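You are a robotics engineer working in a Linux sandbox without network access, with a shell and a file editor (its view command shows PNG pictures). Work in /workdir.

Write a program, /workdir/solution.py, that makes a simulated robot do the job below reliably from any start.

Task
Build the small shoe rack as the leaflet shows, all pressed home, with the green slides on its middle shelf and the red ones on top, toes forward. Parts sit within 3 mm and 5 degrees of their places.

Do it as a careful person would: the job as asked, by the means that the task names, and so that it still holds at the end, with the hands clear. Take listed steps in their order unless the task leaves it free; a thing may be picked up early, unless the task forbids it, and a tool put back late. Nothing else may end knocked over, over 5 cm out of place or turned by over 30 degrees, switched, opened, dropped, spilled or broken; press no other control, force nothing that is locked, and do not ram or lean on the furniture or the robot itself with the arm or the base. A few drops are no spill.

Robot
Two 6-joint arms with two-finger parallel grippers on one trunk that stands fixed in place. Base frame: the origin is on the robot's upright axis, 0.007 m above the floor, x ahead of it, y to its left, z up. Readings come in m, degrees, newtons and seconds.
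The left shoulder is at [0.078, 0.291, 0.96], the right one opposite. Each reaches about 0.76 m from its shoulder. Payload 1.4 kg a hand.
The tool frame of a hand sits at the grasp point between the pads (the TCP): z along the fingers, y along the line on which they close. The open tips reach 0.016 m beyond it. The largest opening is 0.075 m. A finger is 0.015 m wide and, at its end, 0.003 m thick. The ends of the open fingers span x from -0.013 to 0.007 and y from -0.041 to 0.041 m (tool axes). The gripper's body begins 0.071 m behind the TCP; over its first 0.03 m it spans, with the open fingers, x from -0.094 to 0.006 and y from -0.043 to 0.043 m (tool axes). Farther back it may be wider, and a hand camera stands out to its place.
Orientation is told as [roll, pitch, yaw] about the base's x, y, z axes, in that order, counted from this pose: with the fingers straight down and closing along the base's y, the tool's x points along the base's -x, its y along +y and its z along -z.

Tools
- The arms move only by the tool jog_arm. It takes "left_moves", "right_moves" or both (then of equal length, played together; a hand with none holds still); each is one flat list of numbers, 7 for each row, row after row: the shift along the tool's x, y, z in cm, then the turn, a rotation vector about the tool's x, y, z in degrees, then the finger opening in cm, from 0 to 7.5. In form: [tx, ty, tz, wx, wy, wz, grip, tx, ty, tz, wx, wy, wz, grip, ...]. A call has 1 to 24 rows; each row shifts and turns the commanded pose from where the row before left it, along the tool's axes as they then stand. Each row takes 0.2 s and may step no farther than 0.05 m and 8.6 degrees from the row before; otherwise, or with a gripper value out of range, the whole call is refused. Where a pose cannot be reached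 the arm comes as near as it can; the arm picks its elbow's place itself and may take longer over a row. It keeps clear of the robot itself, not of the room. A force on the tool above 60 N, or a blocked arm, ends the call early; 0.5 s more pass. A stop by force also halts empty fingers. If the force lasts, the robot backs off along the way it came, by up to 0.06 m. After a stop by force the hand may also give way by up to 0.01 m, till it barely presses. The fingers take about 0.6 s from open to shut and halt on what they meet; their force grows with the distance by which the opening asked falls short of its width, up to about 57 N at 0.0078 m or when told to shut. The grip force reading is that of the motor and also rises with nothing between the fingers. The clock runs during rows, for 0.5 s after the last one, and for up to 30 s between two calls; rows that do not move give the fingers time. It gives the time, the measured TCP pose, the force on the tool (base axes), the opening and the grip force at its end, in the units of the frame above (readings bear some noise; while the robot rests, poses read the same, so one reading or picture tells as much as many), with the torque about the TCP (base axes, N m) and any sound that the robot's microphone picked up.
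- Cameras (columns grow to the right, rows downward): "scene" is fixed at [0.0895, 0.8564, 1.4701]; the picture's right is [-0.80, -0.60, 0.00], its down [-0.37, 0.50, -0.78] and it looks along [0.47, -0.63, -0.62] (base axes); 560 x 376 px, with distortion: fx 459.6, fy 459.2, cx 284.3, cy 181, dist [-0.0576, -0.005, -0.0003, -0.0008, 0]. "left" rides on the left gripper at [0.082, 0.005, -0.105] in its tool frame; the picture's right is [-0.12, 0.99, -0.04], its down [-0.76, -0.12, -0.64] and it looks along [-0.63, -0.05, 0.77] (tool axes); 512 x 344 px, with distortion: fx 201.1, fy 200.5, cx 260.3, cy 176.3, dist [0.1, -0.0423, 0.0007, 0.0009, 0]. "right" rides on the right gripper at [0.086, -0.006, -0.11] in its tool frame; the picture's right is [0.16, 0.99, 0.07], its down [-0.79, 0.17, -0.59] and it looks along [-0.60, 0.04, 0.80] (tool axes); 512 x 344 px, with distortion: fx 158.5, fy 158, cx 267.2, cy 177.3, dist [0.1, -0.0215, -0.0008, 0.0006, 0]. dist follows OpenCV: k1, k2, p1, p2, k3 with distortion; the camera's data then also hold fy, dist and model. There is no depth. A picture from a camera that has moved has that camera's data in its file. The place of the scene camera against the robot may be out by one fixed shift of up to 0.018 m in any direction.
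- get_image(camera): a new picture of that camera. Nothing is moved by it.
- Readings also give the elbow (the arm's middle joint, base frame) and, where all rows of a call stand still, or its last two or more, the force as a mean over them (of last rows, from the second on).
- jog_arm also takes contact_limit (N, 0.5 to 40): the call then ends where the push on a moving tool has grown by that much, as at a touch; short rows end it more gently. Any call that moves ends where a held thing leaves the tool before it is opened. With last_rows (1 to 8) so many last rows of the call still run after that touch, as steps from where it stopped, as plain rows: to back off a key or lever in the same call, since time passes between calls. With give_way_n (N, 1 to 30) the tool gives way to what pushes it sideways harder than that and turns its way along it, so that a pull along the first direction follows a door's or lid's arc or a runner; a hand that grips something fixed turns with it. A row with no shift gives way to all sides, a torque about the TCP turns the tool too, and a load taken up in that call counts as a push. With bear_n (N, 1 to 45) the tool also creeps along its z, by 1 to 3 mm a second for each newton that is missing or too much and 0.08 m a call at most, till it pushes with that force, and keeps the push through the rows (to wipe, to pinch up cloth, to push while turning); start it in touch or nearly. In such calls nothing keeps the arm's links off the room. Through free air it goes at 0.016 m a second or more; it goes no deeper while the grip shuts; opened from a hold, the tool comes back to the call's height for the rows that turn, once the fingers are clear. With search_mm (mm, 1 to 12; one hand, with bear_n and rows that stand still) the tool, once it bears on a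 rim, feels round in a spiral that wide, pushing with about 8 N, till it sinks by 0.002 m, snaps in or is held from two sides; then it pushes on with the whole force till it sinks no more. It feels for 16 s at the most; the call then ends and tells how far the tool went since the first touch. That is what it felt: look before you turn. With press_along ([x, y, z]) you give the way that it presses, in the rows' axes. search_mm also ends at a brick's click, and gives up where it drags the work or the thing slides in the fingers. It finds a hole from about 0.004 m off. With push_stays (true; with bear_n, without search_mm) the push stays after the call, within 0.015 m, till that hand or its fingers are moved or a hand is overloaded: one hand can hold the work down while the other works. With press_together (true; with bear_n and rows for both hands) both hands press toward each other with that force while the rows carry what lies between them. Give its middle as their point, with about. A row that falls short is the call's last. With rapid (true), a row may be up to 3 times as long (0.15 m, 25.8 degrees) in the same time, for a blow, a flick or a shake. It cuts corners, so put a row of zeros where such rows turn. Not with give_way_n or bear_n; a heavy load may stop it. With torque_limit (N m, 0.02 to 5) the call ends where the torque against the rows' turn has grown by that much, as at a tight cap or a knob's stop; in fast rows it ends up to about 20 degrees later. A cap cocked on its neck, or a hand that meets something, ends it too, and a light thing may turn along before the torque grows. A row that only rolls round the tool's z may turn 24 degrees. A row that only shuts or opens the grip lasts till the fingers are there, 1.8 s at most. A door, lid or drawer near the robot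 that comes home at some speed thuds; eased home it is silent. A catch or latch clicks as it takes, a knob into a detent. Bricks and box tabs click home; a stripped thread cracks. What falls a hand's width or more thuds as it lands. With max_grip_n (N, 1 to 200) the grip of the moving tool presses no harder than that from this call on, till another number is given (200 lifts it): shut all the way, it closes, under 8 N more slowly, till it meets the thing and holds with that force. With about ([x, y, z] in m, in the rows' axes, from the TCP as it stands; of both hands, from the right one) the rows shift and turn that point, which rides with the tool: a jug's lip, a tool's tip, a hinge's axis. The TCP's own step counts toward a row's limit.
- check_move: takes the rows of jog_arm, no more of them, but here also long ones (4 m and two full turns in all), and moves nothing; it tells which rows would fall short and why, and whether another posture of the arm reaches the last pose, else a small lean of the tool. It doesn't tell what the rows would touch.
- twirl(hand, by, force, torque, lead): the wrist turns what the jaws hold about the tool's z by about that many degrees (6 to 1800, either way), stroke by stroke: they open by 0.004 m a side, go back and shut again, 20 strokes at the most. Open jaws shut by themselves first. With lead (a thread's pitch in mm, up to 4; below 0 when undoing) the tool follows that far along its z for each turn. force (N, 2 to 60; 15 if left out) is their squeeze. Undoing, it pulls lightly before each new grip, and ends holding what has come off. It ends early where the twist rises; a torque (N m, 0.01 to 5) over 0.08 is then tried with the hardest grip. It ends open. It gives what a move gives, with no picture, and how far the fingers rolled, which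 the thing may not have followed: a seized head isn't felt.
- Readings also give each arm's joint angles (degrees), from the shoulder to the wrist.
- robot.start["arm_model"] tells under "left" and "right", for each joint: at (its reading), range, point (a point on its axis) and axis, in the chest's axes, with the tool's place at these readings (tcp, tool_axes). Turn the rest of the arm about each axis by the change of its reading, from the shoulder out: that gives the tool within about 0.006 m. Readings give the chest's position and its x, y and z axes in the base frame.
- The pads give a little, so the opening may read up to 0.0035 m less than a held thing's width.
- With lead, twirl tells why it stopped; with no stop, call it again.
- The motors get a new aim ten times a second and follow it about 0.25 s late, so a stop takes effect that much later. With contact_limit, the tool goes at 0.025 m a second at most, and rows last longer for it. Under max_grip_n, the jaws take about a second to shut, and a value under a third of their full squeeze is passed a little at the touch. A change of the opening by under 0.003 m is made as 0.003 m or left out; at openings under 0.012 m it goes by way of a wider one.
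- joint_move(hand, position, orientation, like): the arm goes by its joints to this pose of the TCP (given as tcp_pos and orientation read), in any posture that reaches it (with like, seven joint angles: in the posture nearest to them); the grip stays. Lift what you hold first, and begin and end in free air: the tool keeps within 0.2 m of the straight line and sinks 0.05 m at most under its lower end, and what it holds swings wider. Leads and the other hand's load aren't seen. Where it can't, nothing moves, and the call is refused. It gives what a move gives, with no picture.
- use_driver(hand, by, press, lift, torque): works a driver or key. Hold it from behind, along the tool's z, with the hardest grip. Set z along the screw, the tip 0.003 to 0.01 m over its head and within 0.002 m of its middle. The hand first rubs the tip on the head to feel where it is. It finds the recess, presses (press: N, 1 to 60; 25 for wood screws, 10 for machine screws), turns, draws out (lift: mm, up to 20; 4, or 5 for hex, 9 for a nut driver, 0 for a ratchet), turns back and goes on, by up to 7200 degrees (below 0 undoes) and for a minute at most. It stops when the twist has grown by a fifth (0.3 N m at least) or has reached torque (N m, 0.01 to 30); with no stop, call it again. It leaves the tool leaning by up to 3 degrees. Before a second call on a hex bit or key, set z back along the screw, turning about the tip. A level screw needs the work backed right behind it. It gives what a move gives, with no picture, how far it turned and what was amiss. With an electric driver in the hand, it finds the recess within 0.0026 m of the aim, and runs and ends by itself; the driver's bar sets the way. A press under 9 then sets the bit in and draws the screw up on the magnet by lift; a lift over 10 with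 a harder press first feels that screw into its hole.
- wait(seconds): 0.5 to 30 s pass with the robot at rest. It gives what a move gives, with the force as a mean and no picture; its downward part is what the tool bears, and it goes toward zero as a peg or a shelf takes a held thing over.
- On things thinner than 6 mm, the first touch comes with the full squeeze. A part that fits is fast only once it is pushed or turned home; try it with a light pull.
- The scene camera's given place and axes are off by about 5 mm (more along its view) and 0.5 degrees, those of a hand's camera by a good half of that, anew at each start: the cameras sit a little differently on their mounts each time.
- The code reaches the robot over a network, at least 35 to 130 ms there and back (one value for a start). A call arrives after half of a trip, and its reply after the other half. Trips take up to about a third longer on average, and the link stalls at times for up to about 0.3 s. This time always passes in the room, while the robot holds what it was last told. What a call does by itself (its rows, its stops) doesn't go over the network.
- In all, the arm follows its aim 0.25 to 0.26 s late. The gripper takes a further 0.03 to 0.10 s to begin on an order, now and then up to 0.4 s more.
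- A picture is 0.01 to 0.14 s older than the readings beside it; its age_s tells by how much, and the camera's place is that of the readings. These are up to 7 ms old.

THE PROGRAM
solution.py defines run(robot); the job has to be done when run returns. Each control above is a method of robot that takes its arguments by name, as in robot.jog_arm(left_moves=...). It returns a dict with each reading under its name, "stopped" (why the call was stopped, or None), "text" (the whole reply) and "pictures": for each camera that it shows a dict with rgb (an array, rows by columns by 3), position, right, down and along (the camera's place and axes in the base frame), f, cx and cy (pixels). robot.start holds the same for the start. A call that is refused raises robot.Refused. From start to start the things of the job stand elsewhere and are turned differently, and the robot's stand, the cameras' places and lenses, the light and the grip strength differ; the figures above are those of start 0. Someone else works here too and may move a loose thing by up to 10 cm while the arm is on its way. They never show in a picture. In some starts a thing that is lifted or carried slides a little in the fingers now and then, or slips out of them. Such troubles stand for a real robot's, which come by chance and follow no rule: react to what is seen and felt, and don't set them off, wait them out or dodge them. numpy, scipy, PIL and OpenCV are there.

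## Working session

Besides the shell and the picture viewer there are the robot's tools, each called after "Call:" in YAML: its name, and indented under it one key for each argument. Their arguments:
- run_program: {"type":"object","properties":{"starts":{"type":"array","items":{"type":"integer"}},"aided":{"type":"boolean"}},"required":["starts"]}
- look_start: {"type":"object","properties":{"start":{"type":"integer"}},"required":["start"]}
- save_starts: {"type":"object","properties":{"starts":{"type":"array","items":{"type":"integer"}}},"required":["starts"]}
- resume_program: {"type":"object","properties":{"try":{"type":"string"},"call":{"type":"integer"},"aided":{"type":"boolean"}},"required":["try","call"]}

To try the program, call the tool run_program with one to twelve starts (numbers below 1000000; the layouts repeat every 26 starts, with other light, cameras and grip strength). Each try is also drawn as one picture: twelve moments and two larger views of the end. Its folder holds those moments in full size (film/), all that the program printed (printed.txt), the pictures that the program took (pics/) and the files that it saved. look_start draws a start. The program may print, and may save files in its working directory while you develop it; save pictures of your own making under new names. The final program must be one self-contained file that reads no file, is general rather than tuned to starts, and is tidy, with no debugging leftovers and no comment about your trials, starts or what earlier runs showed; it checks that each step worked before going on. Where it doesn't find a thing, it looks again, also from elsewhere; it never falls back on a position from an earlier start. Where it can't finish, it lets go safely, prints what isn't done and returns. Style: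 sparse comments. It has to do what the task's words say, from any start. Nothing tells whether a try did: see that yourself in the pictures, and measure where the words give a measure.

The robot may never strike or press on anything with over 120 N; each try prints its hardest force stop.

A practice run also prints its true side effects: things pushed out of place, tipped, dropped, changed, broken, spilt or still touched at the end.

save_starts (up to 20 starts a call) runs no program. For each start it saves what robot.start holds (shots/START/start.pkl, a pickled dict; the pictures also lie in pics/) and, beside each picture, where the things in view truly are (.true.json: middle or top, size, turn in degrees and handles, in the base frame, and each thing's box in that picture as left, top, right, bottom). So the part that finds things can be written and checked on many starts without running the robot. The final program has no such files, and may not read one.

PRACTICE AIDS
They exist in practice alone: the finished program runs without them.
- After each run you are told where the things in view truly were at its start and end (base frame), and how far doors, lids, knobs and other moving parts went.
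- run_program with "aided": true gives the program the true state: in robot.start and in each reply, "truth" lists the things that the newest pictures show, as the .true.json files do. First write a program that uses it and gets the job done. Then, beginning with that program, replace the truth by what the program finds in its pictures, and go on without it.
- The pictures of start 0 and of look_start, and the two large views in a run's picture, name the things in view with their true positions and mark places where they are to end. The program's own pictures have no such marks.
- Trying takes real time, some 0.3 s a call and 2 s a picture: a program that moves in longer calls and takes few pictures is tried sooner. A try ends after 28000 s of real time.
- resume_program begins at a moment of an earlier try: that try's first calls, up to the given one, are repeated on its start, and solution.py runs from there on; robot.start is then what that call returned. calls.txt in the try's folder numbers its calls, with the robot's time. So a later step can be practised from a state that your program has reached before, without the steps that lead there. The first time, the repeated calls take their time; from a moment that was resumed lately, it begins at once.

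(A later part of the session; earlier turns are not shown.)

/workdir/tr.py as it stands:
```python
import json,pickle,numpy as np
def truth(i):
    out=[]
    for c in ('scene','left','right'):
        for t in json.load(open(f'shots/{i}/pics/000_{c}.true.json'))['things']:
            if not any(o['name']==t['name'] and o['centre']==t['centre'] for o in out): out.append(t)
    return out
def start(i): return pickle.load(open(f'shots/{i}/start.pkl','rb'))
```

```bash
cd /workdir && cat src/cam.py src/arms.py src/survey.py
```

```text
# ---------------------------------------------------------------- pictures


class View:
    """One picture, its lens and the camera's pose as the robot reports it."""

    def __init__(self, camera, picture):
        self.camera = camera
        self.rgb = np.ascontiguousarray(picture["rgb"], np.uint8)
        self.h, self.w = self.rgb.shape[:2]
        u, _, vt = np.linalg.svd(np.array([picture["right"], picture["down"], picture["along"]], float).T)
        self.T = pose(u @ vt, picture["position"])
        self.f = np.float32([picture["f"], picture.get("fy", picture["f"])])
        self.c = np.float32([picture["cx"], picture["cy"]])
        self.dist = [float(k) for k in picture.get("dist", np.zeros(5))]
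        self.soft = cv2.GaussianBlur(self.rgb.astype(np.float32), (0, 0), 0.6)
        self.mask = np.zeros((self.h, self.w), np.uint8)
        r = np.linspace(0, 3, 600)
        bent = self.bend(r, 0 * r, r * r)[0]
        self.rim = float(r[np.argmax(np.r_[np.diff(bent) < 0.002, True])] ** 2)

    def bend(self, x, y, r2):
        k1, k2, p1, p2, k3 = self.dist
        k = 1 + r2 * (k1 + r2 * (k2 + r2 * k3))
        return x * k + 2 * p1 * x * y + p2 * (r2 + 2 * x * x), y * k + p1 * (r2 + 2 * y * y) + 2 * p2 * x * y

    def project(self, P):
        """Pixels of points (camera axes) and whether they lie in the picture."""
        z = np.maximum(P[..., 2], 1e-3)
        x, y = np.clip(P[..., 0] / z, -9, 9), np.clip(P[..., 1] / z, -9, 9)
        r2 = x * x + y * y
        u, v = self.bend(x, y, np.minimum(r2, self.rim))
        u, v = u * self.f[0] + self.c[0], v * self.f[1] + self.c[1]
        inside = (u > 3) & (v > 3) & (u < self.w - 4) & (v < self.h - 4)
        return np.stack([u, v], -1), inside & (z > 0.01) & (r2 < 0.9 * self.rim)

    def cover(self, pieces):
        for piece in pieces:
            cv2.fillConvexPoly(self.mask, cv2.convexHull(np.int32(self.project(piece)[0])), 255)
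        self.mask = cv2.dilate(self.mask, np.ones((9, 9), np.uint8))

    def shows(self, P):
        uv, inside = self.project(P)
        return uv, inside & (sample(self.mask, uv) == 0)

    def tinted(self, tint):
        return self.soft if tint is None else self.soft @ np.float32(tint)


def sample(image, uv):
    flat = np.asarray(uv, np.float32).reshape(-1, 2)
    n = len(flat)
    grid = np.zeros((n + -n % 512 or 512, 2), np.float32)
    grid[:n] = flat
    out = cv2.remap(image, grid.reshape(-1, 512, 2), None, cv2.INTER_LINEAR, borderMode=cv2.BORDER_REPLICATE)
    return out.reshape(len(grid), -1)[:n].reshape(uv.shape[:-1] + image.shape[2:])


def edge_frame(view, T, edges):
    """Pixels of edge points, outward normals there, and how a shift of each point moves it along its normal."""
    P = apply(T, edges[:, :3])
    uv = view.project(P)[0]
    flow = (view.project(P[:, None] + 1e-4 * T[:3, :3].T)[0] - uv[:, None]) / 1e-4
    along = unit(np.einsum("ni,nij->nj", edges[:, 3:6], flow))
    normal = np.stack([along[:, 1], -along[:, 0]], 1)
    slope = np.einsum("nij,nj->ni", flow, normal)
    way = np.where((slope * edges[:, 6:9]).sum(1) < 0, -1, 1)[:, None]
    return uv, normal * way, slope * way


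def find_edges(image, uv, normal, reach, floor):
    """Offset along each normal to where a one-channel image falls most, or a colour image changes most."""
    reach = reach[:, None]
    most = np.ceil(reach.max()) + 1.5
    steps = np.arange(-most, most + 0.1, 0.5)
    line, aside = uv[:, None] + steps[:, None] * normal[:, None], (normal[:, ::-1] * [0.8, -0.8])[:, None]
    profile = (sample(image, line + aside) + sample(image, line - aside)) / 2
    fall = profile[:, :-2] - profile[:, 2:]
    if fall.ndim == 3:
        fall = length(fall)
    a, b, c, at = fall[:, :-2], fall[:, 1:-1], fall[:, 2:], steps[2:-2]
    merit = b * ((b >= a) & (b > c) & (np.abs(at) <= reach)) * (1 - 0.6 * (at / reach) ** 2)
    i, k = np.arange(len(uv)), merit.argmax(1)
    a, b, c = a[i, k], b[i, k], c[i, k]
    offset = at[k] + 0.25 * (a - c) / np.minimum(a - 2 * b + c, -1e-6)
    found = (merit[i, k] > 0) & (b > floor)
    return np.where(found, offset, 0), found * np.clip(b / (3 * floor), 0, 1)


def contrast(view, image, poses, pairs):
    """For each pose, how plainly the inner points of the pairs stand out from the outer ones."""
    uv, ok = view.shows(apply(np.float32(poses), pairs))
    inner, outer = np.split(sample(image, uv), 2, 1)
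    if image.ndim == 3:
        merit = np.tanh(length(inner - outer) / 40) - 0.2
    else:
        merit = np.tanh((inner - outer) / (0.15 * np.abs(inner) + 8))
    return (merit * np.logical_and(*np.split(ok, 2, 1))).mean(1)


def likely_shifts(view, image, T, spread, blur, edges, inset, rng):
    """The few shifts of pose T, drawn from its spread, that suit the picture best."""
    edges = edges[rng.permutation(len(edges))[:140]]
    pairs = np.float32(np.vstack([edges[:, :3] + way * inset * edges[:, 6:9] for way in (-1, 1)]))
    root = np.linalg.cholesky(spread).T

    def merit(Z):
        return contrast(view, image, T @ twist(Z @ root), pairs) - 0.004 * (Z * Z).sum(1)

    Z = np.vstack([np.zeros(6), 1.3 * rng.normal(size=(int(np.clip(200 * blur ** 2, 80, 3000)), 6))])
    score = merit(Z)
    keep = int(np.clip(5 * blur, 3, 24))
    for step in np.geomspace(0.5, min(0.25, 0.2 / blur), 3 if blur < 1 else 6):
        Z = Z[np.argsort(-score)[:keep]]
        tries = Z[:, None] + step * rng.normal(size=(len(Z), 30, 6)) * (np.arange(30) > 0)[:, None]
        score = merit(tries.reshape(-1, 6)).reshape(len(Z), -1)
        Z, score = tries[np.arange(len(Z)), score.argmax(1)], score.max(1)
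        keep = max(3, keep * 3 // 4)
    return Z[np.argsort(-score)[:1 if blur < 1 else 3]] @ root


class Fit:
    """A shift of pose T that puts a shape's edges on the picture's, its information, and the share of edges met."""

    EDGE_NOISE, SHARED_NOISE, FAINTEST = 0.5, 0.1, 2.5

    def __init__(self, view, image, T, spread, visible_edges, start):
        self.count, self.share = 0, 0.0
        # Two further unknowns: how far blur moves every edge, and how much of a thin wall counts to the top.
        prior = np.diag([0.0] * 6 + [1 / 0.25 ** 2, 1 / 0.2 ** 2])
        prior[:6, :6] = inv(spread)
        usual = np.r_[np.zeros(7), 0.25]
        x = np.r_[start, usual[6:]]
        for reach in (5, 3.5, 2.5, 1.5, 1.5):
            at = T @ twist(x)
            edges = visible_edges(at)
            if len(edges) < 12:
                return
            uv, normal, slope = edge_frame(view, at, edges)
            span = np.clip((slope * edges[:, 6:9]).sum(1) * 0.008, 1.5, reach)
            offset, weight = find_edges(image, uv, normal, span, self.FAINTEST)
            wall = np.maximum(-slope[:, 2] * edges[:, 9], 0)
            J = np.c_[slope @ rot(x[3:6]).T, np.cross(edges[:, :3], slope), np.ones(len(uv)), wall * np.exp(-(wall / 3) ** 2)]
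            offset -= J[:, 6:] @ x[6:]
            step, noise = np.zeros(8), self.EDGE_NOISE ** 2 + len(uv) * self.SHARED_NOISE ** 2
            for width in (1.0, 0.5, 0.3, 0.25):
                w = weight / (1 + ((offset - J @ step) / max(reach * width, 0.6)) ** 2) ** 2 / noise
                info = J.T @ (J * w[:, None]) + prior
                step = np.linalg.solve(info, J.T @ (w * offset) - prior @ (x - usual))
            x += step
        self.met = (weight > 0) & (np.abs(offset - J @ step) < 0.8)
        self.count, self.share = self.met.sum(), self.met.mean()
        self.shift, self.spread, self.pose = x[:6], inv(info)[:6, :6], T @ twist(x)
        self.surprise = np.sqrt(x[:6] @ prior[:6, :6] @ x[:6])
        self.edges, self.uv, self.normal = edges, uv, normal


# ---------------------------------------------------------------- moving the arms

OPEN = 0.075


class Trouble(Exception):
    """A step didn't go as it should."""


class Arms:
    """Moves the soft, sticky arms so that the hands truly get where they should."""

    STICKING = np.array([0.03, 0.35, 0.1, 0.65, 0.55, 0.35])
    STIFFNESS = np.array([350.0, 350, 370, 13, 11, 10])

    def __init__(self, robot, world):
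        self.robot, self.world = robot, world
        self.aim = dict(world.q)
        self.opening = {hand: min(world.width[hand], OPEN) for hand in SIDE}
        # How far each joint stays behind its aim, when it last fell and when it last rose.
        self.lag = {hand: np.array([-self.STICKING, self.STICKING]) for hand in SIDE}
        self.force = {hand: np.zeros(3) for hand in SIDE}
        self.snaps = 0

    def send(self, paths):
        """Runs the hands' aims through lists of joint angles, a row for each."""
        longest = max(len(path) for path in paths.values())
        for first in range(0, longest, 24):
            moves, aims = {}, {}
            for hand, path in paths.items():
                q = np.asarray(path)[np.minimum(np.arange(first, min(first + 24, longest)), len(path) - 1)]
                T = forward(hand, np.vstack([self.aim[hand], q]))[0]
                steps = untwist(inv(T[:-1]) @ T[1:])
                rows = np.c_[100 * steps[:, :3], np.degrees(steps[:, 3:]), np.full(len(q), 100 * self.opening[hand])]
                moves[hand + "_moves"], aims[hand] = rows.ravel().tolist(), q[-1]
            try:
                reply = self.robot.jog_arm(**moves)
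            except self.robot.Refused as refusal:
                raise Trouble(f"a move was refused: {refusal}")
            self.aim.update(aims)
            self.world.read(reply)
            self.force = {hand: np.array(reply[hand + "_contact_force"]) for hand in SIDE}
            self.snaps += sum(line.count("snap") for line in reply["text"].split("\n") if "heard" in line)
            if reply["stopped"] or "out of reach" in reply["text"]:
                self.aim.update({hand: self.world.q[hand] for hand in paths})
                raise Trouble(f"a move ended early: {reply['stopped'] or 'out of reach'}")

    def paced(self, hand, path, stride):
        """Rows along a path of joint angles, at most stride apart, easing in and out."""
        path = np.vstack([self.aim[hand], path])
        path = np.vstack([np.linspace(a, b, 2 + int(np.abs(b - a).max()))[1:] for a, b in zip(path, path[1:])])
        path = np.vstack([self.aim[hand], path])
        T = forward(hand, path)[0]
        far, turn = gap(T[:-1], T[1:])
        run = np.r_[0, np.cumsum(np.maximum(far / stride, turn / min(8.2, 250 * stride)) + 1e-9)]
        n = int(np.ceil(run[-1] + (1 if run[-1] > 2 else 0)))
        pace = np.r_[0.5, np.ones(n - 2), 0.5] if n > 3 else np.ones(n)
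        at = np.cumsum(pace) / pace.sum() * run[-1]
        return np.stack([np.interp(at, run, joint) for joint in path.T], 1)

    def lead(self, hand, q, change):
        """The aim that brings the joints to q when they get there by this change."""
        falling, rising = self.lag[hand]
        now = np.clip(self.aim[hand] - self.world.q[hand], np.minimum(falling, rising), np.maximum(falling, rising))
        return q + now + (np.where(change > 0, rising, falling) - now) * np.clip(np.abs(change) / 0.1, 0, 1)

    def learn(self, hand, change):
        way, joints = np.int32(change > 0), np.arange(6)
        miss = self.aim[hand] - self.world.q[hand] - self.lag[hand][way, joints]
        self.lag[hand][way, joints] += np.clip(miss, -0.6, 0.6) * 0.5 * (np.abs(change) > 0.05)

    def grip(self, hand, opening):
        self.opening[hand] = opening
        self.send({hand: [self.aim[hand]]})

    def joints(self, hand, goal):
        q, room = self.world.joints_for(hand, goal)
        if np.min(room) < 0:
            raise Trouble("a pose is out of reach")
        return q

    def glide(self, hand, goal, stride=0.015):
        """A straight move."""
        here = self.world.hand(hand)
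        path = self.joints(hand, blend(here, goal, np.linspace(0, 1, 2 + int(gap(here, goal)[0] / 0.01))[1:]))
        aims = self.lead(hand, path, np.diff(np.vstack([self.world.q[hand], path]), axis=0))
        self.send({hand: self.paced(hand, np.vstack([self.world.q[hand] + aims[0] - path[0], aims]), stride)})

    def settle(self, hand, goal, mm=1.2, deg=1.0, point=np.zeros(3), tries=5):
        """Small corrections, in free air, till a point of the hand is near its goal."""
        for attempt in range(tries + 1):
            here, q = self.world.hand(hand), self.world.q[hand]
            miss, turn = apply(goal, point) - apply(here, point), gap(here, goal)[1]
            near = length(miss * [1, 1, 0.5]) < mm / 1000 and turn < deg
            if near or attempt == tries:
                return near
            change = self.joints(hand, goal) - q
            change[3:] *= np.abs(change[3:]) > deg / 2
            _, joints, axes = forward(hand, q)
            J = np.radians(np.cross(axes, apply(here, point) - joints).T)
            change[:3] = np.linalg.solve(J[:, :3].T @ J[:, :3] + 1e-8 * np.eye(3), J[:, :3].T @ (miss - J[:, 3:] @ change[3:]))
            self.send({hand: self.paced(hand, [self.lead(hand, q + change, change)], 0.01)})
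            self.learn(hand, change)

    def press(self, hand, point, forces, done):
        """Bears straight down on a point with rising force till done() holds, then eases off."""
        q = self.world.q[hand]
        _, joints, axes = forward(hand, q)
        per_newton = np.degrees(-np.cross(axes, point - joints)[:, 2] / self.STIFFNESS)
        per_newton[:3] *= 1.55
        trim = np.zeros(6)
        for force in forces:
            self.send({hand: self.paced(hand, [q + trim + force * per_newton], 0.012)})
            sunk = forward(hand, q)[0][2, 3] - forward(hand, self.world.q[hand])[0][2, 3]
            if done() or sunk > 0.014 + 0.0006 * force:
                break
            trim[3:] += 0.7 * (q - self.world.q[hand])[3:]
        self.send({hand: self.paced(hand, [q], 0.025)})
        return done()

    def room(self, hand, q, obstacles, width=None):
        """Clearance of the arm and what it holds, at each of a stack of joint angles."""
        world = self.world
        centres, radii = world.balls(hand, q, width)
        held = world.held(hand)
        if held:
            points = apply(world.hand(hand, q=q) @ world.relative(held, hand), held.shape.points * world.size)
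            centres, radii = np.concatenate([centres, points], -2), np.r_[radii, np.zeros(points.shape[-2])]
        return clearance(centres, radii, *obstacles)

    def route(self, hand, goal):
        """Corners of a path in joint angles that keeps clear of everything."""
        world, start = self.world, self.world.q[hand]
        obstacles = world.obstacles(hand, [world.held(hand)])
        width = max(world.width[hand], self.opening[hand])
        A, B = forward(hand, np.array([start, goal]))[0]
        ends = self.room(hand, np.array([start, goal]), obstacles, width) - 0.003

        def shortfall(corners):
            q = np.vstack([np.linspace(a, b, 3 + int(np.abs(b - a).max() / 2.5)) for a, b in zip(corners, corners[1:])])
            T = forward(hand, q)[0]
            needed = np.minimum(np.minimum(ends[0] + 0.25 * gap(T, A)[0], ends[1] + 0.25 * gap(T, B)[0]), 0.025)
            return (needed - self.room(hand, q, obstacles, width)).max()

        if shortfall([start, goal]) <= 0:
            return [start, goal]
        n = 400
        at = np.sort(world.rng.choice([0, 0, 0.3, 0.7, 1, 1], (n, 2)), 1)
        vias = forward(hand, start + at[..., None] * (goal - start))[0]
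        size = world.rng.uniform(0.2, 1.6, (n, 1, 1))
        vias[..., :3, 3] += size * world.rng.normal([-0.03, 0, 0.08], 0.05, (n, 2, 3))
        outward = rz(bearing(hand, vias[..., :3, 3]))[..., 1] * size * world.rng.normal(-0.1, 0.2, (n, 2, 1))
        vias[..., :3, :3] = rot(outward) @ vias[..., :3, :3]
        q, room = inverse(hand, vias)
        options = [np.vstack([start, pair, goal]) for pair in q[room.min(1) > 5]]
        options.sort(key=lambda corners: length(np.diff(corners, axis=0) * [1, 1, 1, 0.6, 0.5, 0.3]).sum())
        best = 0.012, None
        for corners in options:
            short = shortfall(corners)
            if short <= 0:
                return corners
            best = min(best, (short, corners), key=lambda option: option[0])
        if best[1] is None:
            raise Trouble("no clear way for the arm")
        return best[1]

    def travel(self, hand, goal, opening=None):
        if opening is not None:
            self.opening[hand] = opening
        corners = np.array(self.route(hand, self.joints(hand, goal)))
        corners[-1] = self.lead(hand, corners[-1], corners[-1] - corners[-2])
        rows = self.paced(hand, corners[1:], 0.035 if self.world.held(hand) else 0.045)
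        self.send({hand: np.vstack([rows, rows[-1]])})


# ---------------------------------------------------------------- finding things

# Places to look round from (for the left hand, mirrored for the right): x, y, z, heading, tilt.
LOOKOUTS = [(0.36, 0.37, 1.05, -8, 24), (0.40, 0.17, 1.08, -28, 32), (0.33, 0.20, 1.03, 25, 12), (0.50, 0.30, 1.03, -60, 38),
            (0.24, 0.42, 1.02, 0, 2), (0.54, 0.36, 1.05, 10, 36)]


def lookout(hand, n):
    x, y, z, heading, tilt = LOOKOUTS[n]
    return pose(tool_axes(SIDE[hand] * heading, tilt), (x, SIDE[hand] * y, z))


def upright(thing):
    return shift(z=SHELF_HEIGHT if thing.shape is SHELF else 0.0)


class Eyes:
    def __init__(self, robot, world, arms):
        self.robot, self.world, self.arms = robot, world, arms

    def view(self, camera):
        return self.world.view(camera, self.robot.get_image(camera=camera)["pictures"][camera])

    def survey(self):
        """Finds all things and, from the shelves' patterns, the errors of arms and cameras."""
        world, arms = self.world, self.arms
        colours = {camera: {} for camera in world.lens}
        for hand in SIDE:
            world.see_fingers(world.lens[hand])
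        self.scan(world.lens["scene"], colours["scene"])
        for n in range(len(LOOKOUTS)):
            paths = {hand: arms.paced(hand, [inverse(hand, lookout(hand, n))[0]], 0.045) for hand in SIDE}
            arms.send({hand: np.vstack([path, path[-1], path[-1]]) for hand, path in paths.items()})
            for camera in ("scene", *SIDE):
                if camera in SIDE or len(world.known()) < len(world.things):
                    self.scan(self.view(camera), colours[camera])
            compared = [seen for seen in colours.values() if len(seen) == 3]
            if n >= 2 and compared and len(world.known()) == len(world.things) and all(colours[hand] for hand in SIDE):
                break
        else:
            missing = {thing.name for thing in world.things if not thing.placed()}
            raise Trouble("not found: " + (", ".join(missing) or "a clear view of the shelves"))
        tone = {shelf: sum(seen[shelf] for seen in compared) for shelf in world.shelves}
        blue = min(tone, key=lambda shelf: tone[shelf] @ [1, -1])
        world.shelves = [blue] + sorted(set(tone) - {blue}, key=lambda shelf: tone[shelf] @ [1, 0.5])
        for shelf, colour in zip(world.shelves, ("blue", "cream", "pink")):
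            shelf.name, shelf.colour = colour + " shelf", colour

    def scan(self, view, colours):
        world = self.world
        fits = {shelf: shelf.placed() and world.match(view, shelf) for shelf in world.shelves}
        anchored = view.camera == "scene" or not any(shelf.placed() for shelf in world.shelves)
        for shelf in sorted((s for s in fits if fits[s]), key=lambda s: -fits[s].count * fits[s].share ** 4):
            anchored = world.locate(view, shelf) or anchored
        if not anchored:
            return
        for thing in world.shelves + [world.block] + world.slides:
            seen = world.locate(view, thing) if thing.placed() else False
            if seen is False:
                seen = world.search(view, thing, [upright(thing)])
            if seen and thing.shape is SHELF:
                colours[thing] = np.median(colour_of(view, thing, thing.fit), 0)
```

```bash
cd /workdir && cat src/world.py
```

```text
# ---------------------------------------------------------------- where everything is

TINTS = {"blue": (-0.6, 0.3, 1.0), "cream": (0.6, 0.3, 0.1), "pink": (0.9, -0.6, 0.4),
         "green": (-0.8, 1.4, -0.6), "red": (1.0, -1.4, 0.4), "wood": (0.8, 0.4, -1.2), "pale": (0.2, 0.4, 0.4)}
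ROBOT_BOX = np.array([[-0.25, -0.42, 0.82], [0.142, 0.42, 0.885]])


def spread(mm, deg):
    """Standard deviations of a pose, from millimetres and degrees."""
    return np.r_[np.ones(3) * mm / 1000, np.radians(np.ones(3) * deg)]


class Thing:
    """Its parent is None (the room), a hand or another thing. T is None while its place is unknown."""

    def __init__(self, name, shape, colour=None):
        self.name, self.shape, self.colour = name, shape, colour
        self.parent, self.T, self.fit, self.done = None, None, None, False

    def placed(self):
        return self.T is not None and (not isinstance(self.parent, Thing) or self.parent.placed())


class World:
    """A Kalman filter over the things' poses and size, the work's height and the errors of arms and cameras."""

    PLAY = np.array([0.12, 0.1, 0.12, 0.25, 0.3, 0.4, 0.0003, 0.0003, 0.0003])

    def __init__(self, start):
        self.rng = np.random.default_rng(0)
        self.x, self.P, self.at = np.zeros(0), np.zeros((0, 0)), {}
        self.shelves = [Thing("shelf", SHELF, "pale") for _ in range(3)]
        self.slides = [Thing(f"{c} slide", SLIDE, c) for c in ("green", "green", "red", "red")]
        self.tubes = [Thing("tube", TUBE) for _ in BLOCK_HOLES]
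        self.block = Thing("tube block", BLOCK, "wood")
        self.things = self.shelves + [self.block] + self.slides + self.tubes
        self.add("size", [1.0], [0.05])
        self.add("floor", [0.75], [0.015])
        self.add("scene", 0, spread(11, 0.7))
        self.q, self.width, self.lens, self.mount = {}, {}, {}, {}
        for hand in SIDE:
            self.add((hand, "joints"), 0, [1.0, 1.0, 1.2, 2.2, 2.2, 3.0])
            self.add((hand, "sag"), [1.0, 1.0, 0.0], [1.0, 1.5, 4.0])
            self.add((hand, "base"), 0, [0.002] * 3)
            self.add((hand, "tool"), 0, spread(2, 1))
            self.add((hand, "mount"), 0, spread(2.5, 0.35))
            self.add((hand, "play"), 0, self.PLAY)
            self.lens[hand] = View(hand, start["pictures"][hand])
            self.mount[hand] = inv(read_pose(start, hand)) @ self.lens[hand].T
        self.lens["scene"] = View("scene", start["pictures"]["scene"])
        for thing in self.things:
            self.add(thing, 0, np.zeros(6))
        for tube, hole in zip(self.tubes, BLOCK_HOLES):
            self.put(tube, self.block, shift(*hole), spread([0.6, 0.6, 0.4], 0.5))
        self.fences = [(np.eye(4), ROBOT_BOX)]
        self.read(start)

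    # -- the filter

    def add(self, key, mean, sigma):
        self.at[key] = slice(len(self.x), len(self.x) + len(sigma))
        self.x, self.P = np.pad(self.x, (0, len(sigma))), np.pad(self.P, (0, len(sigma)))
        self.renew(key, sigma)
        self.x[self.at[key]] = mean

    def renew(self, key, sigma, kept=0.0):
        at, kept = self.at[key], kept * np.ones(len(sigma))
        self.x[at] *= kept
        self.P[at] *= kept[:, None]
        self.P[:, at] *= kept
        self.P[at, at] += np.diag(np.square(sigma) * (1 - kept ** 2))

    def get(self, key, X=None):
        return (self.x if X is None else X)[..., self.at[key]]

    def linear(self, value, x):
        values = value(x + 1e-6 * np.eye(len(x) + 1, len(x), -1))
        return values[0], (values[1:] - values[0]).T / 1e-6

    def doubt(self, value):
        H = self.linear(value, self.x)[1]
        return H @ self.P @ H.T

    def fuse(self, value, info, pull=0.0):
        """Takes in a measurement of value(x), given as its information matrix and vector."""
        x = self.x
        for _ in range(2):
            seen, H = self.linear(value, x)
            PH = self.P @ H.T
            gain = PH @ inv(np.eye(len(H)) + info @ H @ PH)
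            x = self.x + gain @ (pull - info @ (seen + H @ (self.x - x)))
        P = self.P - gain @ info @ PH.T
        self.x, self.P = x, (P + P.T) / 2

    def assume(self, residual, sigma):
        self.fuse(residual, np.diag(1 / np.square(sigma)))

    def read(self, reply):
        for hand in SIDE:
            q = inverse(hand, read_pose(reply, hand))[0]
            moved = np.abs(q - self.q.get(hand, q))
            self.renew((hand, "play"), self.PLAY, np.exp(-np.r_[moved / 3, [moved.max() / 20] * 3]))
            self.q[hand], self.width[hand] = q, reply[hand + "_width"]

    # -- poses, for the estimate or for a stack X of states

    @property
    def size(self):
        return self.get("size")[0]

    @property
    def floor(self):
        return self.get("floor")[0]

    def hand(self, hand, X=None, q=None):
        q = self.q[hand] if q is None else q
        T, joints, axes = forward(hand, q)
        weight_at = (T[..., None, :3, 3] + 2 * joints[..., 4:5, :]) / 3
        levers = -np.cross(axes, weight_at - joints)[..., 1:4, 2]
        play = self.get((hand, "play"), X)
        q = q + self.get((hand, "joints"), X) + play[..., :6] + (self.get((hand, "sag"), X) * levers) @ np.eye(3, 6, 1)
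        base = pose(np.eye(3), self.get((hand, "base"), X) + play[..., 6:])
        return base @ forward(hand, q)[0] @ twist(self.get((hand, "tool"), X))

    def joints_for(self, hand, goal):
        """Joint readings at which the hand truly has this pose, and the room that they leave."""
        q, room = inverse(hand, goal)
        for _ in range(2):
            q, room = inverse(hand, goal @ inv(self.hand(hand, q=q)) @ forward(hand, q)[0])
        return q, room

    def camera(self, camera, X=None):
        if camera == "scene":
            return self.lens[camera].T @ twist(self.get(camera, X))
        return self.hand(camera, X) @ self.on_hand(camera, X)

    def on_hand(self, hand, X=None):
        return self.mount[hand] @ twist(self.get((hand, "mount"), X))

    def place(self, thing, X=None):
        if thing is None:
            return np.eye(4)
        if thing in SIDE:
            return self.hand(thing, X)
        return self.within(thing.parent, thing.T @ twist(self.get(thing, X)), X)

    def within(self, parent, T, X=None):
        """Pose in the room of a pose in a parent; in a thing it is given at the nominal size."""
        return self.place(parent, X) @ (scaled(T, self.get("size", X)) if isinstance(parent, Thing) else T)

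    def relative(self, thing, parent, X=None):
        T = inv(self.place(parent, X)) @ self.place(thing, X)
        return scaled(T, 1 / self.get("size", X)) if isinstance(parent, Thing) else T

    def put(self, thing, parent, T, sigma):
        thing.parent, thing.T = parent, T
        self.renew(thing, sigma)

    def attach(self, thing, parent):
        T, at = self.relative(thing, parent), self.at[thing]
        F = np.eye(len(self.x))
        F[at] = self.linear(lambda X: untwist(inv(T) @ self.relative(thing, parent, X)), self.x)[1]
        self.x[at], self.P = 0, F @ self.P @ F.T
        thing.parent, thing.T = parent, T

    def loosen(self, thing, sigma, frame=None):
        """The thing may have moved by so much, in the axes of frame and about its origin."""
        A = np.eye(4) if frame is None else inv(self.place(thing)) @ frame
        G = np.kron(np.eye(2), A[:3, :3])
        G[:3, 3:] = np.cross(A[:3, 3], A[:3, :3].T).T
        thing.T = thing.T @ twist(self.get(thing))
        self.x[self.at[thing]] = 0
        self.P[self.at[thing], self.at[thing]] += G * np.square(sigma) @ G.T

    def rest(self, thing, height, up=UP, mm=1.0, deg=0.7):
        """The thing lies level, its axis `up` upright and its origin at a nominal height over the work."""
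        def residual(X):
            T = self.place(thing, X)
            return np.c_[T[:, 2, 3:] - self.get("floor", X) - height * self.get("size", X), T[:, :2, :3] @ up]
        self.assume(residual, spread(mm, deg)[2:5])

    def known(self):
        return [thing for thing in self.things if thing.placed()]

    def snapshot(self, thing):
        return thing.parent, thing.T, self.x.copy(), self.P.copy()

    def restore(self, thing, snapshot):
        thing.parent, thing.T, self.x, self.P = *snapshot[:2], snapshot[2].copy(), snapshot[3].copy()

    def held(self, hand):
        return next((thing for thing in self.known() if thing.parent == hand), None)

    # -- what stands in the way

    def boxes(self, skip=()):
        pairs = self.fences + [(T, box * self.size) for thing in self.known() if thing not in skip
                               for T in [self.place(thing)] for box in thing.shape.boxes]
        return inv(np.array([T for T, _ in pairs])), np.array([box for _, box in pairs])

    def balls(self, hand, q=None, width=None):
        """Centres and radii of the balls of a hand and its arm."""
        q = self.q[hand] if q is None else q
        own = hand_balls(self.width[hand] if width is None else width, self.mount[hand][:3, 3])
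        centres, radii = link_balls(*forward(hand, q)[1:])
        return np.concatenate([apply(self.hand(hand, q=q), own[:, :3]), centres], -2), np.r_[own[:, 3], radii]

    def screens(self, camera, skip=()):
        """The boxes and balls that can hide something from a camera."""
        frames, boxes = (a[len(self.fences):] for a in self.boxes(skip))
        balls = [self.balls(hand) for hand in SIDE if hand != camera]
        return (frames, boxes + [[-0.002, -0.002, 0], [0.002, 0.002, 0]],
                np.vstack([c for c, _ in balls]), np.concatenate([r for _, r in balls]) + 0.007)

    def obstacles(self, hand, skip=()):
        return *self.boxes(skip), *self.balls(OTHER[hand]), self.floor

    # -- looking

    def view(self, camera, picture):
        view = View(camera, picture)
        if camera != "scene":
            view.cover([apply(inv(self.on_hand(camera)), piece) for piece in hand_pieces(self.width[camera])])
        return view

    def take(self, fit, seen, prior):
        self.fuse(seen, inv(fit.spread) - inv(prior), np.linalg.solve(fit.spread, fit.shift))

    def see_fingers(self, view):
        hand, edges = view.camera, finger_edges(self.width[view.camera])
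        T = inv(self.on_hand(hand))

        def seen(X):
            return untwist(inv(self.on_hand(hand, X) @ T))

        prior = self.doubt(seen)
        fit = Fit(view, -view.soft.max(2), T, prior, lambda _: edges, np.zeros(6))
        if fit.share > 0.6:
            self.take(fit, seen, prior)

    def match(self, view, thing):
        """The best fit of a thing near where it should be; None if too little of it can be seen."""
        def in_camera(X=None):
            return scaled(inv(self.camera(view.camera, X)) @ self.place(thing, X), 1 / self.get("size", X))

        def visible_edges(at):
            edges = shape.edges(inv(at)[:3, 3])
            whole = len(edges)
            edges = edges[view.shows(apply(at, edges[:, :3]))[1]]
            edges = edges[~hidden(camera[:3, 3], apply(camera, apply(at, edges[:, :3]) * self.size), *screens)]
            edges = edges[(edge_frame(view, at, edges)[2] * edges[:, 6:9]).sum(1) * shape.inset > 0.55]
            return edges if len(edges) > min(0.35 * whole, 70) else edges[:0]

        shape, T = thing.shape, in_camera()
        camera, screens = self.camera(view.camera), self.screens(view.camera, [thing])
        edges = visible_edges(T)
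        if not len(edges):
            return None
        image = view.tinted(TINTS.get(thing.colour))

        def seen(X):
            return untwist(inv(T) @ in_camera(X))

        prior = self.doubt(seen) + np.diag(spread(0.01, 0.005) ** 2)
        J = np.c_[edges[:, 6:9], np.cross(edges[:, :3], edges[:, 6:9])]
        blur = np.sqrt(((J @ prior) * J).sum(1).mean()) / shape.inset
        starts = likely_shifts(view, image, T, prior, blur, edges, shape.inset, self.rng)
        fit = max((Fit(view, image, T, prior, visible_edges, d) for d in starts), key=lambda f: f.count * f.share)
        fit.seen, fit.prior, fit.blur = seen, prior, blur
        return fit

    def locate(self, view, thing):
        """True if the thing was seen about where expected, False if not, None if that place can't be seen."""
        fit = self.match(view, thing)
        if fit is None:
            return None
        if fit.share < (0.8 if fit.blur > 2 else 0.6) or fit.surprise > 6 or not has_colour(view, thing, fit):
            return False
        self.take(fit, fit.seen, fit.prior)
        thing.fit = fit
        return True

    def candidates(self, view, thing, lying, count=4):
        """Poses, turned from `lying` about the upright, at which the thing's outline shows in a plan view."""
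        edges = thing.shape.edges(apply(inv(lying), 9 * UP))
        top = apply(lying, edges[:, :3] * self.size)[:, 2].mean()
        cell, corner = 0.003, np.array([0.1, -0.75])
        ground = np.dstack([*(np.mgrid[:260, :510] * cell + corner[:, None, None]), np.full((260, 510), top)])
        uv, ok = view.shows(apply(inv(self.camera(view.camera)), ground))
        ok = np.float32(ok)
        plan = sample(view.tinted(TINTS[thing.colour or "pale"]), uv) * ok
        plan = np.tanh((plan - cv2.GaussianBlur(plan, (0, 0), 4) / (cv2.GaussianBlur(ok, (0, 0), 4) + 1e-6)) / 25) * ok
        yaws = np.arange(0, 360, 15) if thing.shape is SLIDE else np.arange(0, 180, 4)
        scores = []
        for yaw in yaws:
            R, stencil = (rz(yaw) @ lying[:3, :3])[:2], np.zeros((131, 131), np.float32)
            for way in (-1, 1):
                at = np.int32(np.round((edges[:, :3] + way * thing.shape.inset * edges[:, 6:9]) @ R.T * self.size / cell))
                np.add.at(stencil, tuple(np.clip(at.T + 65, 0, 130)), -way / len(edges))
            scores.append(cv2.filter2D(plan, -1, stencil, borderType=cv2.BORDER_CONSTANT))
        best, turn, found = np.max(scores, 0), np.argmax(scores, 0), []
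        for _ in range(count):
            i, j = np.unravel_index(best.argmax(), best.shape)
            found.append(pose(rz(yaws[turn[i, j]]), [*ground[i, j, :2], 0]) @ lying)
            cv2.circle(best, (int(j), int(i)), 14, -9, -1)
        return found

    def search(self, view, thing, ways):
        """Looks for a thing all over a picture. A way is how it may lie: its turn and height over the work."""
        before, best = self.snapshot(thing), None
        slide = thing.shape is SLIDE
        for lying in ways:
            metric = shift(z=self.floor) @ scaled(lying, self.size)
            for T, turn in itertools.product(self.candidates(view, thing, metric), (0, 180) if slide else (0,)):
                self.put(thing, None, pose(rz(turn) @ T[:3, :3], T[:3, 3]), spread(9, 9 if slide else 3))
                self.rest(thing, lying[2, 3], lying[2, :3], 2.5, 1.2)
                fit = None if self.overlaps(thing) else self.match(view, thing)
                if fit and fit.share > 0.8 and has_colour(view, thing, fit):
                    self.loosen(thing, spread([100, 100, 0], [0, 0, 45]), shift(*T[:3, 3]))
                    self.take(fit, fit.seen, fit.prior)
                    merit = fit.count * fit.share ** 4
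                    if not self.overlaps(thing) and (best is None or merit > best[0]):
                        best, thing.fit = (merit, self.snapshot(thing)), fit
                self.restore(thing, before)
        if best:
            self.restore(thing, best[1])
        return bool(best)

    def overlaps(self, thing):
        core = apply(self.place(thing), (thing.shape.points + thing.shape.middle) / 2 * self.size)
        frames, boxes = self.boxes([other for other in self.things if thing in (other, other.parent)])
        inside = apply(frames, core)
        return ((inside > boxes[:, :1]) & (inside < boxes[:, 1:])).all(2).any(0).mean() > 0.15


def colour_of(view, thing, fit):
    """Red over green and blue over green, as logarithms, just inside the edges."""
    uv = view.project(apply(fit.pose, fit.edges[:, :3] - thing.shape.inset * fit.edges[:, 6:9]))[0]
    logs = np.log(sample(view.soft, uv) + 5)
    return logs[:, ::2] - logs[:, 1:2]


def has_colour(view, thing, fit):
    red, blue = colour_of(view, thing, fit).T
    test = {"green": (red < -0.2) & (blue < -0.15), "red": red > 0.5, "wood": red - blue > 0.1}
    return np.mean(test.get(thing.colour, True)) > 0.7


def hidden(eye, P, frames, boxes, centres, radii):
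    """Whether boxes or balls lie between eye (one, or one for each point) and the points P."""
    eye = np.atleast_2d(eye)
    a = apply(frames, eye)
    step = apply(frames, P) - a + 1e-12
    t0, t1 = (boxes[:, :1] - a) / step, (boxes[:, 1:] - a) / step
    near, far = np.minimum(t0, t1).max(2), np.maximum(t0, t1).min(2)
    ray, to_ball = P - eye, centres[:, None] - eye
    t = np.clip((to_ball * ray).sum(2) / (ray * ray).sum(1), 0, 1)
    return ((near < far) & (near < 1) & (far > 0)).any(0) | (length(to_ball - t[..., None] * ray) < radii[:, None]).any(0)


def clearance(P, radii, frames, boxes, centres, ball_radii, floor):
    """Least distance of each set of balls (P, radii) from boxes, other balls and the work top."""
    flat = np.float32(P.reshape(-1, 3))
    square = (flat * flat).sum(1)[:, None] - 2 * flat @ np.float32(centres.T) + np.float32((centres * centres).sum(1))
    room = np.minimum(flat[:, 2] - floor, (np.sqrt(np.abs(square)) - np.float32(ball_radii)).min(1))
    for T, (low, high) in zip(np.float32(frames), np.float32(boxes)):
        d = np.abs(T[:3, :3] @ flat.T + (T[:3, 3] - (low + high) / 2)[:, None]) - ((high - low) / 2)[:, None]
        room = np.minimum(room, np.sqrt((np.maximum(d, 0) ** 2).sum(0)) + np.minimum(d.max(0), 0))
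    return (room.reshape(P.shape[:-1]) - radii).min(-1)
```

```bash
cd /workdir && cat src/devhooks.py dev.py x_survey.py; ls old runs
```

```text
# ---- dev only
import pickle, time, traceback, copy
np.set_printoptions(precision=4, suppress=True, linewidth=200)
LOG = dict(t=0.0, n=0, truth=[], views=[], calls=[])
def log(*a): print('[%6.1f]' % LOG['t'], *a, flush=True)
def mm(v): return (np.asarray(v) * 1000).round(1)
def pd(T): d = untwist(T); return '%s %s' % (mm(d[:3]), np.degrees(d[3:]).round(2))
class Spy:
    def __init__(s, r): s.r = r; s.start = r.start; s.Refused = r.Refused; LOG['truth'] = r.start.get('truth') or []; pickle.dump(dict(r.start), open('start.pkl', 'wb'))
    def jog_arm(s, **k):
        r = s.r.jog_arm(**k); LOG['t'] = r['time']
        ex = [l for l in r['text'].split('\n') if not l.startswith(('left_', 'right_', 'time', 'chest')) and 'joints allow' not in l]
        if ex or r['stopped']: log('ROBOT', r['stopped'], ex)
        LOG['calls'].append({a: b for a, b in r.items() if a not in ('pictures', 'truth', 'text')})
        return r
    def get_image(s, **k):
        r = s.r.get_image(**k); LOG['truth'] = r.get('truth') or []; LOG['calls'].append(k); return r
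def state(w):
    ix = lambda p: w.things.index(p) if isinstance(p, Thing) else p
    return dict(x=w.x.copy(), P=w.P.copy(), q=dict(w.q), width=dict(w.width), fences=list(w.fences), shelves=[ix(t) for t in w.shelves],
                things=[(t.name, t.colour, ix(t.parent), t.T, t.done) for t in w.things])
def flush():
    for v in LOG['views']:
        im = cv2.resize(v.rgb, None, fx=2, fy=2, interpolation=cv2.INTER_CUBIC)
        for ok, f in v.drawn:
            for u, m in zip(f.uv, f.met): cv2.circle(im, tuple(int(a) for a in u * 2 + 1), 1, ((0, 255, 0) if ok else (255, 255, 0)) if m else (255, 0, 0), -1)
        cv2.imwrite('o%03d.jpg' % v.n, (im if v.camera == 'scene' else im[::-1, ::-1])[..., ::-1])
        log('  view', v.n, v.camera, ' '.join(v.notes))
    LOG['views'] = []
def hook():
    ov, om, ol, os_, osend = World.view, World.match, World.locate, World.search, Arms.send
    def view(w, camera, picture):
        flush(); v = ov(w, camera, picture); LOG['n'] += 1; v.n = LOG['n']; v.drawn = []; v.notes = []; LOG['views'].append(v)
        pickle.dump(dict(cam=camera, pic=picture, state=state(w), truth=LOG['truth'], t=LOG['t'], call=len(LOG['calls'])), open('v%03d.pkl' % v.n, 'wb'))
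        return v
    def match(w, v, t): w.last = om(w, v, t); return w.last
    def locate(w, v, t, *a, **k):
        r = ol(w, v, t, *a, **k); f = w.last
        if f and hasattr(v, 'notes'):
            v.notes.append('%s%s%d(%d,%.2f,%.1f)' % ('' if r else '!', t.name[:2] if 'block' not in t.name else 'BL', w.things.index(t), f.count, f.share, getattr(f, 'surprise', 0)))
            if f.count: v.drawn.append((r, f))
        return r
    def search(w, v, t, *a, **k):
        r = os_(w, v, t, *a, **k)
        if hasattr(v, 'notes'):
            v.notes.append('S:%s%d=%s' % (t.name[:2], w.things.index(t), r and '%d,%.2f' % (t.fit.count, t.fit.share)))
            if r: v.drawn.append((r, t.fit))
        return r
    def send(a, paths): flush(); return osend(a, paths)
    World.view, World.match, World.locate, World.search, Arms.send = view, match, locate, search, send
def compare(w, truth):
    out = []
    for t in w.known():
        T = w.place(t); c = apply(T, t.shape.middle * w.size)
        o = [u for u in truth if t.name in u['name'] and ('block' in t.name) == ('block' in u['name'])]
        if o and t.shape is not TUBE:
            u = min(o, key=lambda u: length(c - u['centre']))
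            out.append('%s %s %.1f' % (t.name[:3], mm(c - u['centre']).round(0), wrap(yaw_of(T) - u['yaw'], 360 if t.shape is SLIDE else 180)))
    return ' | '.join(out)
import pickle,json,sys,os,glob,time
PIXEL_CENTRE=0.0
for _m in os.environ.get('MODS','kin cam').split(): exec(compile(open(f'/workdir/src/{_m}.py').read(),f'src/{_m}.py','exec'))
from tr import truth,start
np.set_printoptions(precision=4,suppress=True,linewidth=170)
def tpose(t,top=True):
    return pose(rz(t['yaw']),[*t['centre'][:2],t['foot_top_z'][1 if top else 0]])
def thing(T,n): return [t for t in T if n in t['name']]
def grid(ims,n):
    ims=list(ims);ims+=[ims[0]*0]*(-len(ims)%n)
    return np.vstack([np.hstack(ims[i:i+n]) for i in range(0,len(ims),n)])
def show(im,name='a'): cv2.imwrite(f'/workdir/v/{name}.png',np.ascontiguousarray(im[...,::-1] if im.ndim==3 else im))
def rect(v,T,hx,hy,res):
    X,Y=np.meshgrid(np.arange(-hx,hx,res),np.arange(hy,-hy,-res))
    uv,ok=v.project(apply(T,np.stack([X,Y,0*X],-1)))
    return cv2.remap(v.rgb,uv.astype(np.float32),None,cv2.INTER_CUBIC)*ok[...,None].astype(np.uint8)
COL=[(200,0,0),(0,140,0),(0,0,220),(200,120,0),(150,0,150),(0,150,150),(0,0,0)]
def plot(series,w=250,h=230,title='',line=True):
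    im=np.full((h,w,3),255,np.uint8);A=np.vstack([np.c_[a,b] for a,b in series]);lo,hi=A.min(0),A.max(0)+1e-9
    f=lambda p:np.int32((p-lo)/(hi-lo)*[w-45,30-h]+[38,h-18])
    o=f(np.zeros(2));cv2.line(im,(int(o[0]),0),(int(o[0]),h),(200,)*3);cv2.line(im,(0,int(o[1])),(w,int(o[1])),(200,)*3)
    for k,(a,b) in enumerate(series):
        p=f(np.c_[a,b])
        if line: cv2.polylines(im,[p],False,COL[k%7],1,cv2.LINE_AA)
        for u in p: cv2.circle(im,tuple(u),2,COL[k%7],-1)
    for t,u in(('%.2g'%lo[0],(30,h-4)),('%.2g'%hi[0],(w-35,h-4)),('%.2g'%lo[1],(0,h-18)),('%.2g'%hi[1],(0,12)),(title,(w//2,12))): cv2.putText(im,t,u,0,.38,(0,0,0))
    return im
def run(robot):
    hook(); robot = Spy(robot); w = World(robot.start); a = Arms(robot, w); e = Eyes(robot, w, a)
    try: e.survey()
    except Trouble as t: print('TROUBLE', t)
    flush(); print(compare(w, robot.start['truth']), 'size %.4f' % w.size, 'cpu', time.process_time())
    pickle.dump(state(w), open('end.pkl', 'wb'))
    print('\n' * 1600)
old:
a1.py
e1.py
e2.py
e3.py
e4.py
e5.py
e6.py
e7.py
explib.py
fing.py
geo.py
geofit.py
reach.py
reach2.py
slidefit.py
src1

runs:
003_start0
004_start0
005_start0
006_start0
006_start3
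007_start0
008_start0
008_start10
008_start11
008_start13
008_start4
008_start6
009_start0
010_start0
010_start33
```

View /workdir/start0/pics/000_scene.png

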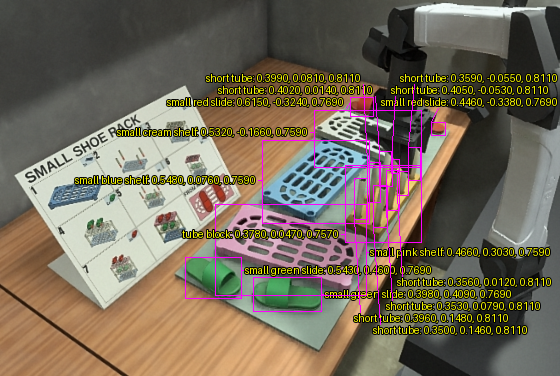

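```bash
cd /workdir && cat tr.py; ls runs/010_start0 runs/010_start0/* | head -70; cat runs/010_start0/printed.txt | head -30; python -c "
from tr import *
for t in truth(0): print(t)
"; cat old/reach2.py
```

```text
import json,pickle,numpy as np
def truth(i):
    out=[]
    for c in ('scene','left','right'):
        for t in json.load(open(f'shots/{i}/pics/000_{c}.true.json'))['things']:
            if not any(o['name']==t['name'] and o['centre']==t['centre'] for o in out): out.append(t)
    return out
def start(i): return pickle.load(open(f'shots/{i}/start.pkl','rb'))
runs/010_start0/calls.txt
runs/010_start0/end.pkl
runs/010_start0/film.png
runs/010_start0/o001.jpg
runs/010_start0/o002.jpg
runs/010_start0/o003.jpg
runs/010_start0/o004.jpg
runs/010_start0/o005.jpg
runs/010_start0/o006.jpg
runs/010_start0/o007.jpg
runs/010_start0/printed.txt
runs/010_start0/solution.py
runs/010_start0/start.pkl
runs/010_start0/v001.pkl
runs/010_start0/v002.pkl
runs/010_start0/v003.pkl
runs/010_start0/v004.pkl
runs/010_start0/v005.pkl
runs/010_start0/v006.pkl
runs/010_start0/v007.pkl

runs/010_start0:
calls.txt
end.pkl
film
film.png
o001.jpg
o002.jpg
o003.jpg
o004.jpg
o005.jpg
o006.jpg
o007.jpg
pics
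printed.txt
solution.py
start.pkl
v001.pkl
v002.pkl
v003.pkl
v004.pkl
v005.pkl
v006.pkl
v007.pkl

runs/010_start0/film:
00_0s.png
01_0s.png
02_6s.png
03_6s.png
04_6s.png
05_6s.png
06_12s.png
07_12s.png
08_18s.png
09_18s.png
10_18s.png
11_18s.png

runs/010_start0/pics:
000_left.json
000_left.png
000_right.json
000_right.png
000_scene.json
000_scene.png
003_scene.json
003_scene.png
004_left.json
004_left.png
[   5.5]   view 1 scene sh0(579,0.98,0.2) sh1(251,0.98,0.1) sh0(578,0.98,0.1) sh1(251,0.98,0.1) S:sh2=False BL3(49,0.86,0.3) gr4(126,0.95,0.3) gr5(111,0.93,0.3) S:re6=False S:re7=False
[   5.5]   view 2 left sh0(506,1.00,1.7) sh1(585,0.99,0.6) sh0(505,1.00,0.1) sh1(584,0.99,0.3) S:sh2=416,0.98 gr4(52,0.96,0.6) gr5(111,1.00,0.8) S:re6=False S:re7=False
[   5.5]   view 3 right sh2(583,1.00,1.0) sh1(511,0.96,0.3) sh0(192,0.95,0.4) sh0(193,0.95,0.2) sh1(510,0.96,0.2) sh2(582,1.00,0.1) BL3(47,0.82,4.8) !gr5(0,0.00,0.0) S:gr5=False S:re6=99,0.97 S:re7=111,0.92
[  12.5]   view 4 left sh1(556,0.99,0.5) sh2(538,0.94,0.3) sh1(556,0.99,0.1) sh2(537,0.94,0.2) re6(99,0.78,0.7) re7(105,0.78,1.2)
[  12.5]   view 5 right sh1(579,0.99,0.9) sh2(538,1.00,0.9) sh0(386,0.97,0.6) sh0(386,0.97,0.2) sh1(579,0.99,0.2) sh2(538,1.00,0.2) !BL3(34,0.39,0.8) S:tu3=False gr4(74,0.90,0.6) gr5(113,0.89,0.5) re6(85,0.90,0.7)
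[  16.7]   view 6 left sh0(583,0.99,0.4) sh1(567,0.99,0.3) sh2(237,0.97,0.5) sh0(582,0.99,0.2) sh1(564,0.98,0.2) sh2(238,0.97,0.1) !BL3(32,0.52,4.8) S:tu3=65,1.00 gr4(116,0.98,0.8)
[  16.7]   view 7 right sh2(516,1.00,0.4) sh1(555,0.97,0.5) sh1(556,0.97,0.1) sh2(516,1.00,0.2) BL3(52,0.62,0.6) re6(113,0.99,0.6) re7(123,0.99,0.6)
pin [-4. -3.  5.] 0.5 | blu [-4. -0.  5.] -0.1 | cre [-3.  2.  4.] -0.2 | tub [-2. -1.  4.] -0.1 | gre [-3. -3.  5.] 0.1 | gre [-6. -4.  3.] -0.1 | red [-5.  4.  2.] -0.1 | red [-1.  4.  4.] -0.1 size 0.9519 cpu 10.790705334






















{'name': 'small blue shelf', 'centre': [0.548, 0.076, 0.759], 'size': [0.288, 0.144, 0.029], 'yaw': -88.0, 'tilt': 0, 'foot_top_z': [0.744, 0.773], 'box': [262, 140, 369, 223]}
{'name': 'small green slide', 'centre': [0.398, 0.409, 0.769], 'size': [0.13, 0.055, 0.048], 'yaw': 28.0, 'tilt': 0, 'foot_top_z': [0.744, 0.793], 'box': [253, 277, 321, 311]}
{'name': 'small green slide', 'centre': [0.543, 0.46, 0.769], 'size': [0.13, 0.055, 0.048], 'yaw': -178.0, 'tilt': 0, 'foot_top_z': [0.744, 0.793], 'box': [185, 257, 241, 298]}
{'name': 'small red slide', 'centre': [0.446, -0.338, 0.769], 'size': [0.13, 0.055, 0.048], 'yaw': 9.0, 'tilt': 0, 'foot_top_z': [0.744, 0.793], 'box': [431, 122, 445, 135]}
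{'name': 'small red slide', 'centre': [0.615, -0.324, 0.769], 'size': [0.13, 0.055, 0.048], 'yaw': 12.0, 'tilt': 0, 'foot_top_z': [0.744, 0.793], 'box': [350, 97, 373, 116]}
{'name': 'small cream shelf', 'centre': [0.532, -0.166, 0.759], 'size': [0.288, 0.144, 0.029], 'yaw': 0.0, 'tilt': 0, 'foot_top_z': [0.744, 0.773], 'box': [314, 110, 421, 167]}
{'name': 'small pink shelf', 'centre': [0.466, 0.303, 0.759], 'size': [0.288, 0.144, 0.029], 'yaw': -165.0, 'tilt': 0, 'foot_top_z': [0.744, 0.773], 'box': [215, 204, 366, 295]}
{'name': 'short tube', 'centre': [0.405, -0.053, 0.811], 'size': [0.015, 0.015, 0.122], 'yaw': 18.0, 'tilt': 0, 'foot_top_z': [0.75, 0.872], 'box': [391, 159, 399, 173]}
{'name': 'short tube', 'centre': [0.359, -0.055, 0.811], 'size': [0.015, 0.015, 0.122], 'yaw': 171.0, 'tilt': 0, 'foot_top_z': [0.75, 0.872], 'box': [408, 147, 420, 180]}
{'name': 'short tube', 'centre': [0.402, 0.014, 0.811], 'size': [0.015, 0.015, 0.122], 'yaw': 82.0, 'tilt': 0, 'foot_top_z': [0.75, 0.872], 'box': [379, 151, 392, 186]}
{'name': 'short tube', 'centre': [0.356, 0.012, 0.811], 'size': [0.015, 0.015, 0.122], 'yaw': -16.0, 'tilt': 0, 'foot_top_z': [0.75, 0.872], 'box': [397, 171, 408, 195]}
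{'name': 'short tube', 'centre': [0.399, 0.081, 0.811], 'size': [0.015, 0.015, 0.122], 'yaw': -179.0, 'tilt': 0, 'foot_top_z': [0.75, 0.872], 'box': [367, 162, 380, 202]}
{'name': 'short tube', 'centre': [0.353, 0.079, 0.811], 'size': [0.015, 0.015, 0.122], 'yaw': 3.0, 'tilt': 0, 'foot_top_z': [0.75, 0.872], 'box': [386, 170, 399, 210]}
{'name': 'short tube', 'centre': [0.396, 0.148, 0.811], 'size': [0.015, 0.015, 0.122], 'yaw': -175.0, 'tilt': 0, 'foot_top_z': [0.75, 0.872], 'box': [354, 178, 367, 219]}
{'name': 'short tube', 'centre': [0.35, 0.146, 0.811], 'size': [0.015, 0.015, 0.122], 'yaw': -59.0, 'tilt': 0, 'foot_top_z': [0.75, 0.872], 'box': [373, 185, 387, 227]}
{'name': 'tube block', 'centre': [0.378, 0.047, 0.757], 'size': [0.25, 0.081, 0.025], 'yaw': 93.0, 'tilt': 0, 'foot_top_z': [0.744, 0.769], 'box': [345, 165, 421, 242]}
from dev import *
for i in range(26):
    T=truth(i);b=thing(T,'blue')[0];s=b['size'][0]/.3;B=tpose(b)
    if B[0,1]<0: B=B@pose(rz(180))
    o=[]
    for lev in (0,1):
      for cx in (-1,1):
        p=apply(B,(cx*.1376*s,.0625*s,lev*.133*s+.127*s-.016+.008));best=[]
        for h in SIDE:
            hd,tl=combinations(np.arange(-110,111,5.),np.arange(0,91,3.))
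            q,room=inverse(h,pose(tool_axes(bearing(h,p)+hd,tl),p));Tt,pt,ax=forward(h,q)
            lev_=np.abs(np.cross(ax,p-pt)[:,3:,2]);c=length(lev_)+9*(room<8);k=c.argmin()
            k0=(c+9*(hd!=0)).argmin()
            best.append((round(c[k]*1000),h[0],int(hd[k]),int(tl[k]),round(c[k0]*1000)))
        o.append(min(best))
    print(i,*o)
```

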